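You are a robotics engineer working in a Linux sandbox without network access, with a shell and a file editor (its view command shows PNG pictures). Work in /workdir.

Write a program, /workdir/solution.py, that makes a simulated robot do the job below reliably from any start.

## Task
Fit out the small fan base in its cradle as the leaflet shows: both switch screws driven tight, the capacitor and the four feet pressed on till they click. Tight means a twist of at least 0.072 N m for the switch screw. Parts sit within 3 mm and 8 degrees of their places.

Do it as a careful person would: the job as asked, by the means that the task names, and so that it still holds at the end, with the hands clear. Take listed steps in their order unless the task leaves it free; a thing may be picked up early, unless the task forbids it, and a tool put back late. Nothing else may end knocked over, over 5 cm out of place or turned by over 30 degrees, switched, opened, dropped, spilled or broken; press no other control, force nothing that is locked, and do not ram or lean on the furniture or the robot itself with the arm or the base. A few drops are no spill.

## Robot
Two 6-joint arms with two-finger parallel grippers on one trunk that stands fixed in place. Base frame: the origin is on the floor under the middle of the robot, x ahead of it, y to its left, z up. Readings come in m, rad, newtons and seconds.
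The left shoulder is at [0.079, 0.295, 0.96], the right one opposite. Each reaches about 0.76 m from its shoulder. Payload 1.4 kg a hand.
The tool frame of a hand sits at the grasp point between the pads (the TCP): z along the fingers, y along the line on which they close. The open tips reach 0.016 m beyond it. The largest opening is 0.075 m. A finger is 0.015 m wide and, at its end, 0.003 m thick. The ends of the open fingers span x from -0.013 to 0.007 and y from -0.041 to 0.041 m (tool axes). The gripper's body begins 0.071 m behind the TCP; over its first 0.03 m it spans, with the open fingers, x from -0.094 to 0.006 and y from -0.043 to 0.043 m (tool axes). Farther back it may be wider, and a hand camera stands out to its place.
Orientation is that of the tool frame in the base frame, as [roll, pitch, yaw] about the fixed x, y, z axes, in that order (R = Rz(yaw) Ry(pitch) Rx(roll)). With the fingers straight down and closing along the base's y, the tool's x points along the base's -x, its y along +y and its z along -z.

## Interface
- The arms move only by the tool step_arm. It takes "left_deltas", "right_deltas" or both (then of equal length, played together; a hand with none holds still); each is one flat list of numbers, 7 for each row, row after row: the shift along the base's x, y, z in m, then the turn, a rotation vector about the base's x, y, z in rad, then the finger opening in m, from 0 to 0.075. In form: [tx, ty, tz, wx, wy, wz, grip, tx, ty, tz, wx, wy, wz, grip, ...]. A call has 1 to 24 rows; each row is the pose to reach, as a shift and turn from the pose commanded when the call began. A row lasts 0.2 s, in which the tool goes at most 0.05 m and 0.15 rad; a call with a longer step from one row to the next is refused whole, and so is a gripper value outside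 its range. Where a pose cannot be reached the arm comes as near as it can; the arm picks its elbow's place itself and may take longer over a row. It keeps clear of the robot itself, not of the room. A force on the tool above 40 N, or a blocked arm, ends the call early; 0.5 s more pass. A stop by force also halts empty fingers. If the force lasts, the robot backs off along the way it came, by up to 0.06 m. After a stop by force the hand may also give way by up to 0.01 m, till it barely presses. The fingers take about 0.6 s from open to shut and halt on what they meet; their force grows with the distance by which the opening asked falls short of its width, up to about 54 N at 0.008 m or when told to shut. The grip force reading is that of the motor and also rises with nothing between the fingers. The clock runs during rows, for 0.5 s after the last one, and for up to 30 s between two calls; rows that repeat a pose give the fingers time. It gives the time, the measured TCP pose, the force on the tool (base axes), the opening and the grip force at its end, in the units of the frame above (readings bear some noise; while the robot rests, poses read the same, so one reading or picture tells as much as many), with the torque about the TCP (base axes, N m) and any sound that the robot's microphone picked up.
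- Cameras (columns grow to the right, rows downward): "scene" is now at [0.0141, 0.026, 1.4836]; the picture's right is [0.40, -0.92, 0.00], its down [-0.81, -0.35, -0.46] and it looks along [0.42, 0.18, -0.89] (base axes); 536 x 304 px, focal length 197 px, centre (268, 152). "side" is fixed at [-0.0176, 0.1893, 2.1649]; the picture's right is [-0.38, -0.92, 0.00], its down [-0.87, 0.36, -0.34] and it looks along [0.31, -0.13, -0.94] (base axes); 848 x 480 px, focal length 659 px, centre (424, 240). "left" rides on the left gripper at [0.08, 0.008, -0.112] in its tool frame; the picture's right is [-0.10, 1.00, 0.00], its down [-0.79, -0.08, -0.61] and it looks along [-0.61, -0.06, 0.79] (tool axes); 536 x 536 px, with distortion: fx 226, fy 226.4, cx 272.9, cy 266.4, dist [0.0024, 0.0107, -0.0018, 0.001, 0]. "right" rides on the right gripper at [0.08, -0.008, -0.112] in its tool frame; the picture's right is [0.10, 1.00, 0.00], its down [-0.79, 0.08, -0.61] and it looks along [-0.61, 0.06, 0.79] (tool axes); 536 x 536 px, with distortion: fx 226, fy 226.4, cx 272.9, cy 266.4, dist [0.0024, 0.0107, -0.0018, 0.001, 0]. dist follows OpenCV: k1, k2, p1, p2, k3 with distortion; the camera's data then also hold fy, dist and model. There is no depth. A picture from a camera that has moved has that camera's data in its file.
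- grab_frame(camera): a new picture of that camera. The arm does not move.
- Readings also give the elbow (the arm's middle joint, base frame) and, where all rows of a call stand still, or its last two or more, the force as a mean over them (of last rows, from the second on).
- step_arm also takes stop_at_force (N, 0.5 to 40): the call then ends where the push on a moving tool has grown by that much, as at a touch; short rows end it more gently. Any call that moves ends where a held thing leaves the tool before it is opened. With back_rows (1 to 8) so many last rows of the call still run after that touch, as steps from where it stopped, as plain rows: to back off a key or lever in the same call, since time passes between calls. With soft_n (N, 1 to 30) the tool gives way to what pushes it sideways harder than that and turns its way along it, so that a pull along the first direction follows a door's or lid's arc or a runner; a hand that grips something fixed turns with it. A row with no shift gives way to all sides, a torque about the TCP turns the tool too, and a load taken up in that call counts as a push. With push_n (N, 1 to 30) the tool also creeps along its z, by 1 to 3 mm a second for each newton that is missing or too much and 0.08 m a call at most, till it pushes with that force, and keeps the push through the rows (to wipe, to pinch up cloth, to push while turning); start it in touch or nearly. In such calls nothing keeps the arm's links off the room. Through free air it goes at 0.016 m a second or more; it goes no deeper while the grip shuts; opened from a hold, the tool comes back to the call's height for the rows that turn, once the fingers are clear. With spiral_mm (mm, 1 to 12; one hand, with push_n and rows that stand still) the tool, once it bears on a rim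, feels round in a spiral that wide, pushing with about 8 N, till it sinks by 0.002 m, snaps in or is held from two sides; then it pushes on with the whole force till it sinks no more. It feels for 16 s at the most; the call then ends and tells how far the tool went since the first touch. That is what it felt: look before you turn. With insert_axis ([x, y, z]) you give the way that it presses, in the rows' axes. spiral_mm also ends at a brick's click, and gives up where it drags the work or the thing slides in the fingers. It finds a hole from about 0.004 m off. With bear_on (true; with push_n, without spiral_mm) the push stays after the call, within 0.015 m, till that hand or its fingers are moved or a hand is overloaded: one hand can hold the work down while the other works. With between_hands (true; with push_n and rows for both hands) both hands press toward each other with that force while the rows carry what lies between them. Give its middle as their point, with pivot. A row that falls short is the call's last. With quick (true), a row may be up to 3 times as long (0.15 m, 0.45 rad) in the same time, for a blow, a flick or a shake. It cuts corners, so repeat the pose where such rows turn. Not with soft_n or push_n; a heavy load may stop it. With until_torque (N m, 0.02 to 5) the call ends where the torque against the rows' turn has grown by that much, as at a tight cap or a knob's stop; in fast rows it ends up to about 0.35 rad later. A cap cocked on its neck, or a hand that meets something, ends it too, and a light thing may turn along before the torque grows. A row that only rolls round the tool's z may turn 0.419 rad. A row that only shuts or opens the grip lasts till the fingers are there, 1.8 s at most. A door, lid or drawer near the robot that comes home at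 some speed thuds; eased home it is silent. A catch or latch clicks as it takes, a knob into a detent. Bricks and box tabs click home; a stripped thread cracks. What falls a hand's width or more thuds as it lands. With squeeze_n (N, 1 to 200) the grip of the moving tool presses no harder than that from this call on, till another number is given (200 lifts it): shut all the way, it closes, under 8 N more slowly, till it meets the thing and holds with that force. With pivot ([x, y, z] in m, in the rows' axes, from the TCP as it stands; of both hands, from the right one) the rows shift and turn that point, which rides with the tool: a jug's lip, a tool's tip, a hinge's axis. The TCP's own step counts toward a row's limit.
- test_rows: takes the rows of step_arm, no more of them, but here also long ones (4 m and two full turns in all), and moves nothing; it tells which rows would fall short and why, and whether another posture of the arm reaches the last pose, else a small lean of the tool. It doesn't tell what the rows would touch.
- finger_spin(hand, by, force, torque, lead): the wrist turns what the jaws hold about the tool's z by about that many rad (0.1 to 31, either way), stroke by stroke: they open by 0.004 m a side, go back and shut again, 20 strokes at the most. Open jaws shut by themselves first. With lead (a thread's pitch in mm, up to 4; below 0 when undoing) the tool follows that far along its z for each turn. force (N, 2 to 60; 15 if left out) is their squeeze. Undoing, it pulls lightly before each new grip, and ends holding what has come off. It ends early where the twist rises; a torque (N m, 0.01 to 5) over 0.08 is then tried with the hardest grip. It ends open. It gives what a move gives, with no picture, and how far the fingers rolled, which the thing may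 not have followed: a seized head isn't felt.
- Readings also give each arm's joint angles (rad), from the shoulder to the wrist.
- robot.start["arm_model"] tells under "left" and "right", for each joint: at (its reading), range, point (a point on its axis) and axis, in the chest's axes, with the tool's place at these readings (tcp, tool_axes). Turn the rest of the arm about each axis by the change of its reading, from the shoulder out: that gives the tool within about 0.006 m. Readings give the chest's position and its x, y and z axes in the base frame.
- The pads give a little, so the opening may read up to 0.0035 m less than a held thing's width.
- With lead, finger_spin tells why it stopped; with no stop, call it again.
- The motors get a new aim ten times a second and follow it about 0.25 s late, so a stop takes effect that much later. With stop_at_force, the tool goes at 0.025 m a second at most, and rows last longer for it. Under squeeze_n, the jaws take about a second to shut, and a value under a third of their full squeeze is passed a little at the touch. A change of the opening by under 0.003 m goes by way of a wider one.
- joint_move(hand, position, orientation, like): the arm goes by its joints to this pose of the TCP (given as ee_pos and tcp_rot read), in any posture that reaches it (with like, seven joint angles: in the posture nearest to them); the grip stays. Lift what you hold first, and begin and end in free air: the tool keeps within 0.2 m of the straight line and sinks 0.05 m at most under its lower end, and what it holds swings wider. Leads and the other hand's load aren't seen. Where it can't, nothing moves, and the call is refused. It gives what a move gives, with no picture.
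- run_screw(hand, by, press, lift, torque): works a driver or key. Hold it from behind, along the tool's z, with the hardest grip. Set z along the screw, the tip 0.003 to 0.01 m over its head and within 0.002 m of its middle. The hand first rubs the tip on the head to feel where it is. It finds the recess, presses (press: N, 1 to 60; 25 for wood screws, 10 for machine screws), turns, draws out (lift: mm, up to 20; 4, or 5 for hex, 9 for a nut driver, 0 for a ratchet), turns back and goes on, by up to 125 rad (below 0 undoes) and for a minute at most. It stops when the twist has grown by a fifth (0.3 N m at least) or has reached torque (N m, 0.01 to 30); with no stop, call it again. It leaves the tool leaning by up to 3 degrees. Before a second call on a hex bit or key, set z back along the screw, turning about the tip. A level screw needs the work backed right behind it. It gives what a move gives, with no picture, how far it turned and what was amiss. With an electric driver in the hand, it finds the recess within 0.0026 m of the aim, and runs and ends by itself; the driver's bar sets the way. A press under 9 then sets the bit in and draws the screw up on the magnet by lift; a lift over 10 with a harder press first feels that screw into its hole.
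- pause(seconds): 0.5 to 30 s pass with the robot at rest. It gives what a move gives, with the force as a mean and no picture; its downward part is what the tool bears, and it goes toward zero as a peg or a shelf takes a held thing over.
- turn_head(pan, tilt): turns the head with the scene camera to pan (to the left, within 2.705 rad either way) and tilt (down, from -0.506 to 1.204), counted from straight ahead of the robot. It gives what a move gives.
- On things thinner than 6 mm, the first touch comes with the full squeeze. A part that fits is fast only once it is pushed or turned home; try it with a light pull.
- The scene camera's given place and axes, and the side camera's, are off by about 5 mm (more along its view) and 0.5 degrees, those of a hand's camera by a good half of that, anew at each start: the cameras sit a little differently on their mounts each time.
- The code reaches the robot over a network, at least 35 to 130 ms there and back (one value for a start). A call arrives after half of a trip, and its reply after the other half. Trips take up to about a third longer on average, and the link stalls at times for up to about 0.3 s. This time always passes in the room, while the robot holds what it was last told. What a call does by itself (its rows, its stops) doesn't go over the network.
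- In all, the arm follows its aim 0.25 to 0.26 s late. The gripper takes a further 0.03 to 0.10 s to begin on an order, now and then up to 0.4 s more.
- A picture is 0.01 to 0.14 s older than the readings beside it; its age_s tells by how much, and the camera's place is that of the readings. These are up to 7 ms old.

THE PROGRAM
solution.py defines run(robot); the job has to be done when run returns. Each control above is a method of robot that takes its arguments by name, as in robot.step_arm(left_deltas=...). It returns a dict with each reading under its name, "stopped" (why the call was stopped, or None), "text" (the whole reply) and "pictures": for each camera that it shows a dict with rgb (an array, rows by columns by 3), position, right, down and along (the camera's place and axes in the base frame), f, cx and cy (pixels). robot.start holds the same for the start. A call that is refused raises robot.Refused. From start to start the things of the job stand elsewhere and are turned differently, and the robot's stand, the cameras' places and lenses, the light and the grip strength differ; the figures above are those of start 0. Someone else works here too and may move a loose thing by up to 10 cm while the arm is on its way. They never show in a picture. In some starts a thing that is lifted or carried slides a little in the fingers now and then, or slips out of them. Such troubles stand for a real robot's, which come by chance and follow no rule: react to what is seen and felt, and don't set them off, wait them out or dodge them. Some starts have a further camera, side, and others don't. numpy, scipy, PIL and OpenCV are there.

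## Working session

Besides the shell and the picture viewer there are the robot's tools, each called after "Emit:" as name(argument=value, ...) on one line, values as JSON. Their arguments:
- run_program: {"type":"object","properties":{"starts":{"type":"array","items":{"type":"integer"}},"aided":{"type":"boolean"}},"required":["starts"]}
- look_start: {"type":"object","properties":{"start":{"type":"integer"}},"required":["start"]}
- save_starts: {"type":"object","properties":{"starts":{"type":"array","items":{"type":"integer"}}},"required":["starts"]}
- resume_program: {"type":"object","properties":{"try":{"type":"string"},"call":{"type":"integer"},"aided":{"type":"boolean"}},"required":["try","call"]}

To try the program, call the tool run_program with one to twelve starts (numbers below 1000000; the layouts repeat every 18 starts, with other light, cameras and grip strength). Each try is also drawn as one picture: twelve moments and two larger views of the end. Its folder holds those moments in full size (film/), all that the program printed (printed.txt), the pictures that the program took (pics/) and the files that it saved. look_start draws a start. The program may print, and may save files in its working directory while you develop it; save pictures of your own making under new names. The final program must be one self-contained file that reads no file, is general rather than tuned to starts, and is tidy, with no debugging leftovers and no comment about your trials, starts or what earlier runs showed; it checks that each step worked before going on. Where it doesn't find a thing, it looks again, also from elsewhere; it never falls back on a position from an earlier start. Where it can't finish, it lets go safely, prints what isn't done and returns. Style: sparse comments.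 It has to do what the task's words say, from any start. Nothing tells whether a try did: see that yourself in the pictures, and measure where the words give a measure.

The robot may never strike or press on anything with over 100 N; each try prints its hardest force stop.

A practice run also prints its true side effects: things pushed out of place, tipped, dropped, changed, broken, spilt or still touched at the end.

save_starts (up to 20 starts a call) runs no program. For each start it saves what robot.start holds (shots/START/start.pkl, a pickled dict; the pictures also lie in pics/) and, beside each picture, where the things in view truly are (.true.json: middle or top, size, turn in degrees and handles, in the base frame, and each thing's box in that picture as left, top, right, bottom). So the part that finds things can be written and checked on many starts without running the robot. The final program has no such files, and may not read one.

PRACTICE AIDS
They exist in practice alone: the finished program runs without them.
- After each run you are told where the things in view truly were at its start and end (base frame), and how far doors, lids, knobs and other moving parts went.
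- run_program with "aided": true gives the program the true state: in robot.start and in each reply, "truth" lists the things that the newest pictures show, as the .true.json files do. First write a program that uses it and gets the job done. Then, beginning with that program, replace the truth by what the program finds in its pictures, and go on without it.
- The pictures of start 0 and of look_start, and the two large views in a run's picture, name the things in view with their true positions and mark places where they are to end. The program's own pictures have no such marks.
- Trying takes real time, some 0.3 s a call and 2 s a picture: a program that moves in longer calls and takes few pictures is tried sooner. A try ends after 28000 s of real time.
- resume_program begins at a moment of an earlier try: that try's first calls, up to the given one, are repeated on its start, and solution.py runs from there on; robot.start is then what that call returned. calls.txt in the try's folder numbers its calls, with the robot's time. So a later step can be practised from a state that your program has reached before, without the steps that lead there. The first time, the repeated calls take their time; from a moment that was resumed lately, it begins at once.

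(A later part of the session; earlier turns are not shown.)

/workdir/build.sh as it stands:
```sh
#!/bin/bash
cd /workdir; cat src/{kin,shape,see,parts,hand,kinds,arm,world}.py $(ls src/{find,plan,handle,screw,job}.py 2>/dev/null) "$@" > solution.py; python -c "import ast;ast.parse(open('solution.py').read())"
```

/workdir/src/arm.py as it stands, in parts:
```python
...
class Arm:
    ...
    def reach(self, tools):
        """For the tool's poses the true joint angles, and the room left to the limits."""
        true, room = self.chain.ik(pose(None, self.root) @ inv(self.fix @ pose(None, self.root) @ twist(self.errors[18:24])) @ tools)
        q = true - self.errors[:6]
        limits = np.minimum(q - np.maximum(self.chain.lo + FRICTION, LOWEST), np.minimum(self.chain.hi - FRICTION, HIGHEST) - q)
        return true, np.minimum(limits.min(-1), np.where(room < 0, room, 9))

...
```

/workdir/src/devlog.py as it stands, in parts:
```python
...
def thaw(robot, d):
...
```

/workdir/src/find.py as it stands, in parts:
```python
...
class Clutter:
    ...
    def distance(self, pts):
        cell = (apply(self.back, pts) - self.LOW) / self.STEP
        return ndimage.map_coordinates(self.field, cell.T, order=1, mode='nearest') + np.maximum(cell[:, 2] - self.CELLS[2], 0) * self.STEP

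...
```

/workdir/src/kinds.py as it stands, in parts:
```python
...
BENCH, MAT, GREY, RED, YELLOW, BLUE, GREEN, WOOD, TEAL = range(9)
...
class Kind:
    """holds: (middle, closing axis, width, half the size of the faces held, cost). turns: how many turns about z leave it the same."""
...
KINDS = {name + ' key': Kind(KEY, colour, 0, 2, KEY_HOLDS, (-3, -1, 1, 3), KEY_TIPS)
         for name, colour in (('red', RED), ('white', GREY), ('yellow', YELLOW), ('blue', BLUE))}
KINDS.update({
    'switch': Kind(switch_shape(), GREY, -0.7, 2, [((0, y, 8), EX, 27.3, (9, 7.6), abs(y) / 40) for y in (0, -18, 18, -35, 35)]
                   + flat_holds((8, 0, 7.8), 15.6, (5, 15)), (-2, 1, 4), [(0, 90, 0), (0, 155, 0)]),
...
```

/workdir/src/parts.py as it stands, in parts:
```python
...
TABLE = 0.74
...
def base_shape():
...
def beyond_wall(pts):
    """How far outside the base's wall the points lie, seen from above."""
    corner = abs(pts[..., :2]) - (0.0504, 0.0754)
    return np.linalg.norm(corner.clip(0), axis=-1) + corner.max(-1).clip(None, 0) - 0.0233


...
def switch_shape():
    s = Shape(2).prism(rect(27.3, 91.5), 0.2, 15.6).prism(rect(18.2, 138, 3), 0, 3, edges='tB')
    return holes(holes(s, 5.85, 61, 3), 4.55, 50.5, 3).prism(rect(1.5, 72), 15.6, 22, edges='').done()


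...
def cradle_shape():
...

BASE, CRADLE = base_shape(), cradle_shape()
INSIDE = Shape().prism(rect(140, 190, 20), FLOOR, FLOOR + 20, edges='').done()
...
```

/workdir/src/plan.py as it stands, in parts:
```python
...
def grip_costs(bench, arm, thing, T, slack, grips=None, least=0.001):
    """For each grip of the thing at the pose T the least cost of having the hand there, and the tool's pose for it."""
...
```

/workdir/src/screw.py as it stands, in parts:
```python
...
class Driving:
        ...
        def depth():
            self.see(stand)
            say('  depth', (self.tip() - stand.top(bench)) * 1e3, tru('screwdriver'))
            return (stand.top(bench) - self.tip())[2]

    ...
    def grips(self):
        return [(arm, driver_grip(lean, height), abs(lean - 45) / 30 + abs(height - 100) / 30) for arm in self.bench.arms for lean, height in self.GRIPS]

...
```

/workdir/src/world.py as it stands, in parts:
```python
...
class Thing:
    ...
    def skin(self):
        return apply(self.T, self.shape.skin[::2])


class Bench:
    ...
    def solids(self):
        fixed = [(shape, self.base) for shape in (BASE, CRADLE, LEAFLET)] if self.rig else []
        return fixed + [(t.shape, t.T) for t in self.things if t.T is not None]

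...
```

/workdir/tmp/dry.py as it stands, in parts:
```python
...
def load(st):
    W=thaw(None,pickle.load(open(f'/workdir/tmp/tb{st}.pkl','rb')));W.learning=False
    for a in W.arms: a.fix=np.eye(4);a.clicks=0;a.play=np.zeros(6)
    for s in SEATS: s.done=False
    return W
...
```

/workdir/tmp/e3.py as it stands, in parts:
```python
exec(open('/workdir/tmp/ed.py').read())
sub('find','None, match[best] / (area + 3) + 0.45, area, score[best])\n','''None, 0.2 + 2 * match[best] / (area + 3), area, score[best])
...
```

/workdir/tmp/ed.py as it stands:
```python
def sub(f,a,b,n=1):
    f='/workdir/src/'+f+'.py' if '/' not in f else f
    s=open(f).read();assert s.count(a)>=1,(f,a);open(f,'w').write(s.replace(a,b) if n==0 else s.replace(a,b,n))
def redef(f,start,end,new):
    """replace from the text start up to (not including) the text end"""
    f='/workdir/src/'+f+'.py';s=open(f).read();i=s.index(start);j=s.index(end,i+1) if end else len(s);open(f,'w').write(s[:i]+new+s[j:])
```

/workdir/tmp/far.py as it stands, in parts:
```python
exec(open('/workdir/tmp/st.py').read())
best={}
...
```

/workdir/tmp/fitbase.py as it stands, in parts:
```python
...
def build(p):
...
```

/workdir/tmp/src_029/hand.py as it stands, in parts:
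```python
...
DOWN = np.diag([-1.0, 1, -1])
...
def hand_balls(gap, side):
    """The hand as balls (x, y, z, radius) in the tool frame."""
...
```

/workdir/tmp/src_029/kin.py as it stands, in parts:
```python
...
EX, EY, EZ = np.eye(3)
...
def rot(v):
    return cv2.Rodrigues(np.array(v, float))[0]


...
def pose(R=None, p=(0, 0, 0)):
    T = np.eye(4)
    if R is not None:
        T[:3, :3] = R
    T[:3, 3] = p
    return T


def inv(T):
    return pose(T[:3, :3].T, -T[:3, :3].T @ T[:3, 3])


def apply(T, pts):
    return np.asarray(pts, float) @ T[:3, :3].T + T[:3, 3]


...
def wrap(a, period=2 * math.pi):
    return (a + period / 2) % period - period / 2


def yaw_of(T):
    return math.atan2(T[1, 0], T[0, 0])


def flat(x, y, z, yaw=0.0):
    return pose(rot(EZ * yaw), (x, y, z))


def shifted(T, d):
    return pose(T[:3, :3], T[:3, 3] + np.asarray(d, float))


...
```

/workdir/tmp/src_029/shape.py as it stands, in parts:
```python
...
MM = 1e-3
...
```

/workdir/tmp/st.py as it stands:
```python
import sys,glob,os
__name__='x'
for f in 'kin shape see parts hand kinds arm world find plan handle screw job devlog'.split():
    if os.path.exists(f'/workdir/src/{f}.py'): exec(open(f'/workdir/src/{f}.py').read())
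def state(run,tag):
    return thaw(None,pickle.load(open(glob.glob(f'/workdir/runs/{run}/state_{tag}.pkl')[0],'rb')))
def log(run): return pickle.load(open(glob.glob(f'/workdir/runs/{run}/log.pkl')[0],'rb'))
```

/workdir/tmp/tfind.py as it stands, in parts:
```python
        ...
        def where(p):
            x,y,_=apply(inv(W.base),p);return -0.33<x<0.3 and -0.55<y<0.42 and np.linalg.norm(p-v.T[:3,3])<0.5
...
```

```bash
cd /workdir && cat > src/rake.py <<'E'


# ---------------------------------------------------------------- raking far parts within reach

# the far end of the switch's flange; z runs up the switch and x points away from the hand
BLADE = pose(np.c_[-EZ, -EX, EY], (0, -0.069, 0.0015))


def grip_cost(bench, thing):
    return min((grip_costs(bench, arm, thing, thing.T, 0.009)[0] + thing.kind.grips[2]).min() for arm in bench.arms)


class Slope:
    """How far a part has to slide from each place, round the other things, to where it is easily gripped."""
    STEP, LOW, CELLS = 0.005, np.array([-0.2, -0.3, 0.004]), (76, 120, 1)

    def __init__(self, bench, thing):
        self.thing, self.back, self.size = thing, inv(bench.base), 0.8 * np.linalg.norm(thing.skin[:, :2] - thing.at[:2], axis=1).max()
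        grid = apply(bench.base, np.indices(self.CELLS).reshape(3, -1).T * self.STEP + self.LOW)
        room = [shape.depth(apply(inv(T), grid + EZ * z)) for shape, T in bench.solids() if T is not thing.T and not shape is SWITCH for z in (0, 0.01)]
        self.room = np.minimum(np.min(room, 0), bench.clutter.distance(grid)).reshape(self.CELLS[:2]) - self.size
        away = np.min([np.linalg.norm(grid[:, :2] - arm.root[:2], axis=1) for arm in bench.arms], 0).reshape(self.room.shape)
        wall = beyond_wall(apply(self.back, grid)).reshape(self.room.shape) - self.size
        toll = self.STEP * (1 + 1.5 * np.clip(1 - self.room / 0.012, 0, 9) ** 2 + 30 * np.maximum(0, away - 0.66))
        self.way = 3 * (np.maximum(0, away - 0.54) + np.maximum(0, 0.04 - wall) + np.maximum(0, 0.015 - self.room))
        for _ in range(90):
            self.way = np.minimum.reduce([self.way] + [ndimage.minimum_filter(self.way, footprint=near) + toll * length for near, length in
                                                       ((ndimage.generate_binary_structure(2, 1), 1), (np.ones((3, 3)), 1.4))])

    def read(self, field, pts):
        return ndimage.map_coordinates(field, ((apply(self.back, pts) - self.LOW) / self.STEP).T[:2], order=1, mode='nearest')

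    def ways(self):
        """Straight slides that help: the direction, the lengths that are free, and what is left after each."""
        at, lengths = self.thing.at, np.arange(0, 0.051 if self.thing.kind.round else 0.071, 0.01)
        for angle in np.arange(24) * math.pi / 12:
            line = at + np.outer(lengths, (math.cos(angle), math.sin(angle), 0))
            room, left = self.read(self.room, line), self.read(self.way, line)
            n = np.cumprod(room > min(0, room[0] - 0.002)).sum()
            if left[:n].min() < left[0] - 0.006:
                n = left[:n].argmin() + 1
                yield angle, lengths[:n], left[:n] - left[0]


class Stroke:
    def __init__(self, cost, thing, start, way, length):
        self.cost, self.thing, self.start, self.way, self.length = cost, thing, start, way, length


def best_stroke(bench, arm, held, slope):
    """The best way to push or pull the part with the switch held so; None if there is none."""
    thing, switch = slope.thing, next(t for t in bench.things if t.shape is SWITCH)
    G, best, hull = inv(held @ BLADE), None, apply(thing.T, thing.shape.hull)
    pts = apply(held, SWITCH.skin)
    balls = np.vstack([hand_balls(27, arm.side), np.c_[pts, np.zeros(len(pts))]])
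    saved, switch.T = switch.T, None
    for angle, lengths, gains in slope.ways():
        way, starts, costs, gaps = np.array([math.cos(angle), math.sin(angle), 0]), [], [], []
        for pulled, skew, lean, aside in itertools.product((0, 1), np.radians(np.arange(-45, 46, 15)), (-0.45, -0.3, -0.15, 0, 0.15), (0, -0.005, 0.005)):
            turn = flat(0, 0, 0, angle + skew + math.pi * pulled)
            ahead = turn[:3, 0] * (1 - 2 * pulled)
            behind = np.max((thing.at - hull) @ ahead + (hull[:, 2] - TABLE) * np.maximum(0, lean * (2 * pulled - 1)))
            gap = 0.007 + 0.013 * (pulled and hull[:, 2].max() > TABLE + 0.02)
            at = np.r_[thing.at[:2], TABLE] + turn[:3, 1] * aside - (ahead + way) / (1 + ahead @ way) * behind - way * gap
            starts.append(pose(turn[:3, :3] @ rot(-EY * lean), at))
            costs.append((skew / 0.45) ** 2 + (lean / 0.4) ** 2 + (aside / 0.006) ** 2)
            gaps.append(gap)
        starts, costs, gaps = np.array(starts), np.array(costs), np.array(gaps)
        # the way down, and then along, a little above the bench
        moves = np.array([[EZ * 0.045, EZ * 0.022, EZ * 0.006] + [EZ * 0.006 + way * (gap + s) for s in lengths] for gap in gaps])
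        tools = np.repeat((starts @ G)[:, None], moves.shape[1], 1)
        tools[..., :3, 3] += moves
        q, spare = arm.reach(tools.reshape(-1, 4, 4))
        ok = np.cumprod(spare.reshape(tools.shape[:2]) > 0.04, 1) > 0
        ok[~ok[:, 4]] = False
        room = np.zeros(ok.shape)
        for k in range(ok.shape[1]):
            if ok[:, k].any():
                room[ok[:, k], k] = bench.room(arm, tools[ok[:, k], k], balls, but=thing if k > 2 else None, alone=True)
                ok[:, k:] &= room[:, k:k + 1] > 0.002
        tight = np.maximum.accumulate(3 * np.maximum(0, 1 - room / 0.006) ** 2 + 6 * np.maximum(0, 0.85 - q[:, 2].reshape(ok.shape)) ** 2, 1)
        total = np.where(ok[:, 3:] & (gains < -0.006), costs[:, None] + tight[:, 3:] + np.maximum(gains, -0.08) * 100, np.inf)
        k, n = np.unravel_index(total.argmin(), total.shape)
        if total[k, n] < (best.cost if best else np.inf):
            best = Stroke(total[k, n], thing, starts[k], way, gaps[k] + lengths[n])
            best.dbg = (math.degrees(wrap(angle - yaw_of(bench.base))), lengths[n] * 1e3, math.degrees(wrap(yaw_of(starts[k]) - angle)), -math.degrees(math.asin(-starts[k][2, 0])), costs[k], tight[k, 3 + n], gains[n] * 1e3)
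    switch.T = saved
    return best
E
cat > tmp/e4.py <<'E'
exec(open('/workdir/tmp/ed.py').read())
sub('parts','BASE, CRADLE = base_shape(), cradle_shape()','BASE, CRADLE, SWITCH = base_shape(), cradle_shape(), switch_shape()')
sub('kinds',"Kind(switch_shape(), GREY","Kind(SWITCH, GREY")
sub('kinds',"for y in (0, -18, 18, -35, 35)]","for y in (0, -19, 19, -38, 38)]")
sub('/workdir/tmp/st.py','handle screw job','handle rake screw job')
sub('/workdir/build.sh','handle,screw,job}','handle,rake,screw,job}')
E
python tmp/e4.py; cat build.sh | tail -1; sed -i 's#$(ls src/{find,plan,handle,rake,screw,job}.py 2>/dev/null)#src/{find,plan,handle,rake,screw,job}.py#' build.sh
cat > tmp/rk.py <<'E'
exec(open('/workdir/tmp/st.py').read())
RUNS={0:'030_start72',1:'030_start73',3:'030_start75',4:'030_start76',5:'030_start77',6:'029_start60',7:'030_start79',9:'030_start81',12:'030_start84',13:'029_start49',15:'029_start51',16:'030_start88',8:8,11:11}
def bench_of(L):
    W=state(RUNS[L],'survey') if isinstance(RUNS[L],str) else thaw(None,pickle.load(open(f'/workdir/tmp/tb{L}.pkl','rb')))
    for a in W.arms: a.fix=np.eye(4)
    return W
def grip(g): return pose(rot(-EY*math.radians(g))@DOWN,(0,0,0.107))@pose(None,(0,0,0))
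if __name__=='x' and len(sys.argv)>1:
  G,w,own=KINDS['switch'].grips;B=inv(BLADE)@G
  lean=np.degrees(np.arctan2(B[:,0,2],-B[:,2,2]));ok=(B[:,2,3]>0.1)&(B[:,1,1]>0.9)&(abs(lean-80)<25)
  if sys.argv[1]=='g': print(np.c_[lean,B[:,0,3]*1e3,B[:,2,3]*1e3,own][ok]);sys.exit()
  for L in map(int,sys.argv[1:]):
    W=bench_of(L)
    for t in [t for t in W.things if 'block' not in t.name and t.name!='driver' and grip_cost(W,t)>7]:
        print('L',L,t.name,np.round(apply(inv(W.base),t.at)[:2]*1e3),'switch',np.round([apply(inv(W.base),s.at)[:2]*1e3 for s in W.things if s.name=='switch'][0]))
        for n in range(6):
            t0=time.time();sl=Slope(W,t);R=[]
            for a in W.arms:
                for g in (66,78):
                    k=np.nonzero(ok&(abs(lean-g)<1))[0];k=k[(own[k]-100*B[k,2,3]).argmin()];s=best_stroke(W,a,inv(G[k]),sl)
                    if s: R.append((s.cost,a.name,g,s))
            if not R: print('   none; left %.0f'%(sl.read(sl.way,[t.at])[0]*1e3),[round(math.degrees(wrap(x[0]))) for x in sl.ways()]);break
            c,a,g,s=min(R,key=lambda r:r[0]);t.T=shifted(t.T,s.way*s.dbg[1]*MM);gc=grip_cost(W,t)
            print('  ',a,g,'%.1f'%c,np.array(s.dbg),'->',np.round(apply(inv(W.base),t.at)[:2]*1e3),'grip %.1f'%gc,'%.0fs'%(time.time()-t0),[(r[1][0],r[2],round(float(r[0]),1)) for r in R],flush=True)
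            if gc<7: break
E
python tmp/rk.py g | awk 'NR%3==1'; (python tmp/rk.py 0 1 3 4 5 6 7 > tmp/r1.txt 2>&1 & python tmp/rk.py 8 9 11 12 13 15 16 > tmp/r2.txt 2>&1; wait; cat tmp/r1.txt tmp/r2.txt)
```

```text
cd /workdir; cat src/{kin,shape,see,parts,hand,kinds,arm,world}.py $(ls src/{find,plan,handle,rake,screw,job}.py 2>/dev/null) "$@" > solution.py; python -c "import ast;ast.parse(open('solution.py').read())"
[]
L 0 screw [ 130. -111.] switch [-139.  -26.]
Traceback (most recent call last):
  File "/workdir/tmp/rk.py", line 20, in <module>
    k=np.nonzero(ok&(abs(lean-g)<1))[0];k=k[(own[k]-100*B[k,2,3]).argmin()];s=best_stroke(W,a,inv(G[k]),sl)
                                            ~~~~~~~~~~~~~~~~~~~~~~~~~~~~^^
ValueError: attempt to get argmin of an empty sequence
L 8 weight [  87. -172.] switch [-224. -143.]
Traceback (most recent call last):
  File "/workdir/tmp/rk.py", line 20, in <module>
    k=np.nonzero(ok&(abs(lean-g)<1))[0];k=k[(own[k]-100*B[k,2,3]).argmin()];s=best_stroke(W,a,inv(G[k]),sl)
                                            ~~~~~~~~~~~~~~~~~~~~~~~~~~~~^^
ValueError: attempt to get argmin of an empty sequence
```

```bash
cd /workdir; ls; wc -l src/*.py; cat src/rake.py; cat tmp/rk.py
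```

```text
build.sh
pics
resume.sh
runs
shots
solution.py
src
src_v1
start0
tmp
   270 src/arm.py
    31 src/devarm.py
   131 src/devlog.py
   446 src/find.py
    55 src/hand.py
   588 src/handle.py
    37 src/job.py
   138 src/kin.py
    85 src/kinds.py
   124 src/parts.py
   210 src/plan.py
    88 src/rake.py
   384 src/screw.py
   160 src/see.py
   107 src/shape.py
   248 src/world.py
  3102 total


# ---------------------------------------------------------------- raking far parts within reach

# the far end of the switch's flange; z runs up the switch and x points away from the hand
BLADE = pose(np.c_[-EZ, -EX, EY], (0, -0.069, 0.0015))


def grip_cost(bench, thing):
    return min((grip_costs(bench, arm, thing, thing.T, 0.009)[0] + thing.kind.grips[2]).min() for arm in bench.arms)


class Slope:
    """How far a part has to slide from each place, round the other things, to where it is easily gripped."""
    STEP, LOW, CELLS = 0.005, np.array([-0.2, -0.3, 0.004]), (76, 120, 1)

    def __init__(self, bench, thing):
        self.thing, self.back, self.size = thing, inv(bench.base), 0.8 * np.linalg.norm(thing.skin[:, :2] - thing.at[:2], axis=1).max()
        grid = apply(bench.base, np.indices(self.CELLS).reshape(3, -1).T * self.STEP + self.LOW)
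        room = [shape.depth(apply(inv(T), grid + EZ * z)) for shape, T in bench.solids() if T is not thing.T and not shape is SWITCH for z in (0, 0.01)]
        self.room = np.minimum(np.min(room, 0), bench.clutter.distance(grid)).reshape(self.CELLS[:2]) - self.size
        away = np.min([np.linalg.norm(grid[:, :2] - arm.root[:2], axis=1) for arm in bench.arms], 0).reshape(self.room.shape)
        wall = beyond_wall(apply(self.back, grid)).reshape(self.room.shape) - self.size
        toll = self.STEP * (1 + 1.5 * np.clip(1 - self.room / 0.012, 0, 9) ** 2 + 30 * np.maximum(0, away - 0.66))
        self.way = 3 * (np.maximum(0, away - 0.54) + np.maximum(0, 0.04 - wall) + np.maximum(0, 0.015 - self.room))
        for _ in range(90):
            self.way = np.minimum.reduce([self.way] + [ndimage.minimum_filter(self.way, footprint=near) + toll * length for near, length in
                                                       ((ndimage.generate_binary_structure(2, 1), 1), (np.ones((3, 3)), 1.4))])

    def read(self, field, pts):
        return ndimage.map_coordinates(field, ((apply(self.back, pts) - self.LOW) / self.STEP).T[:2], order=1, mode='nearest')

    def ways(self):
        """Straight slides that help: the direction, the lengths that are free, and what is left after each."""
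        at, lengths = self.thing.at, np.arange(0, 0.051 if self.thing.kind.round else 0.071, 0.01)
        for angle in np.arange(24) * math.pi / 12:
            line = at + np.outer(lengths, (math.cos(angle), math.sin(angle), 0))
            room, left = self.read(self.room, line), self.read(self.way, line)
            n = np.cumprod(room > min(0, room[0] - 0.002)).sum()
            if left[:n].min() < left[0] - 0.006:
                n = left[:n].argmin() + 1
                yield angle, lengths[:n], left[:n] - left[0]


class Stroke:
    def __init__(self, cost, thing, start, way, length):
        self.cost, self.thing, self.start, self.way, self.length = cost, thing, start, way, length


def best_stroke(bench, arm, held, slope):
    """The best way to push or pull the part with the switch held so; None if there is none."""
    thing, switch = slope.thing, next(t for t in bench.things if t.shape is SWITCH)
    G, best, hull = inv(held @ BLADE), None, apply(thing.T, thing.shape.hull)
    pts = apply(held, SWITCH.skin)
    balls = np.vstack([hand_balls(27, arm.side), np.c_[pts, np.zeros(len(pts))]])
    saved, switch.T = switch.T, None
    for angle, lengths, gains in slope.ways():
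        way, starts, costs, gaps = np.array([math.cos(angle), math.sin(angle), 0]), [], [], []
        for pulled, skew, lean, aside in itertools.product((0, 1), np.radians(np.arange(-45, 46, 15)), (-0.45, -0.3, -0.15, 0, 0.15), (0, -0.005, 0.005)):
            turn = flat(0, 0, 0, angle + skew + math.pi * pulled)
            ahead = turn[:3, 0] * (1 - 2 * pulled)
            behind = np.max((thing.at - hull) @ ahead + (hull[:, 2] - TABLE) * np.maximum(0, lean * (2 * pulled - 1)))
            gap = 0.007 + 0.013 * (pulled and hull[:, 2].max() > TABLE + 0.02)
            at = np.r_[thing.at[:2], TABLE] + turn[:3, 1] * aside - (ahead + way) / (1 + ahead @ way) * behind - way * gap
            starts.append(pose(turn[:3, :3] @ rot(-EY * lean), at))
            costs.append((skew / 0.45) ** 2 + (lean / 0.4) ** 2 + (aside / 0.006) ** 2)
            gaps.append(gap)
        starts, costs, gaps = np.array(starts), np.array(costs), np.array(gaps)
        # the way down, and then along, a little above the bench
        moves = np.array([[EZ * 0.045, EZ * 0.022, EZ * 0.006] + [EZ * 0.006 + way * (gap + s) for s in lengths] for gap in gaps])
        tools = np.repeat((starts @ G)[:, None], moves.shape[1], 1)
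        tools[..., :3, 3] += moves
        q, spare = arm.reach(tools.reshape(-1, 4, 4))
        ok = np.cumprod(spare.reshape(tools.shape[:2]) > 0.04, 1) > 0
        ok[~ok[:, 4]] = False
        room = np.zeros(ok.shape)
        for k in range(ok.shape[1]):
            if ok[:, k].any():
                room[ok[:, k], k] = bench.room(arm, tools[ok[:, k], k], balls, but=thing if k > 2 else None, alone=True)
                ok[:, k:] &= room[:, k:k + 1] > 0.002
        tight = np.maximum.accumulate(3 * np.maximum(0, 1 - room / 0.006) ** 2 + 6 * np.maximum(0, 0.85 - q[:, 2].reshape(ok.shape)) ** 2, 1)
        total = np.where(ok[:, 3:] & (gains < -0.006), costs[:, None] + tight[:, 3:] + np.maximum(gains, -0.08) * 100, np.inf)
        k, n = np.unravel_index(total.argmin(), total.shape)
        if total[k, n] < (best.cost if best else np.inf):
            best = Stroke(total[k, n], thing, starts[k], way, gaps[k] + lengths[n])
            best.dbg = (math.degrees(wrap(angle - yaw_of(bench.base))), lengths[n] * 1e3, math.degrees(wrap(yaw_of(starts[k]) - angle)), -math.degrees(math.asin(-starts[k][2, 0])), costs[k], tight[k, 3 + n], gains[n] * 1e3)
    switch.T = saved
    return best
exec(open('/workdir/tmp/st.py').read())
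RUNS={0:'030_start72',1:'030_start73',3:'030_start75',4:'030_start76',5:'030_start77',6:'029_start60',7:'030_start79',9:'030_start81',12:'030_start84',13:'029_start49',15:'029_start51',16:'030_start88',8:8,11:11}
def bench_of(L):
    W=state(RUNS[L],'survey') if isinstance(RUNS[L],str) else thaw(None,pickle.load(open(f'/workdir/tmp/tb{L}.pkl','rb')))
    for a in W.arms: a.fix=np.eye(4)
    return W
def grip(g): return pose(rot(-EY*math.radians(g))@DOWN,(0,0,0.107))@pose(None,(0,0,0))
if __name__=='x' and len(sys.argv)>1:
  G,w,own=KINDS['switch'].grips;B=inv(BLADE)@G
  lean=np.degrees(np.arctan2(B[:,0,2],-B[:,2,2]));ok=(B[:,2,3]>0.1)&(B[:,1,1]>0.9)&(abs(lean-80)<25)
  if sys.argv[1]=='g': print(np.c_[lean,B[:,0,3]*1e3,B[:,2,3]*1e3,own][ok]);sys.exit()
  for L in map(int,sys.argv[1:]):
    W=bench_of(L)
    for t in [t for t in W.things if 'block' not in t.name and t.name!='driver' and grip_cost(W,t)>7]:
        print('L',L,t.name,np.round(apply(inv(W.base),t.at)[:2]*1e3),'switch',np.round([apply(inv(W.base),s.at)[:2]*1e3 for s in W.things if s.name=='switch'][0]))
        for n in range(6):
            t0=time.time();sl=Slope(W,t);R=[]
            for a in W.arms:
                for g in (66,78):
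                    k=np.nonzero(ok&(abs(lean-g)<1))[0];k=k[(own[k]-100*B[k,2,3]).argmin()];s=best_stroke(W,a,inv(G[k]),sl)
                    if s: R.append((s.cost,a.name,g,s))
            if not R: print('   none; left %.0f'%(sl.read(sl.way,[t.at])[0]*1e3),[round(math.degrees(wrap(x[0]))) for x in sl.ways()]);break
            c,a,g,s=min(R,key=lambda r:r[0]);t.T=shifted(t.T,s.way*s.dbg[1]*MM);gc=grip_cost(W,t)
            print('  ',a,g,'%.1f'%c,np.array(s.dbg),'->',np.round(apply(inv(W.base),t.at)[:2]*1e3),'grip %.1f'%gc,'%.0fs'%(time.time()-t0),[(r[1][0],r[2],round(float(r[0]),1)) for r in R],flush=True)
            if gc<7: break
```

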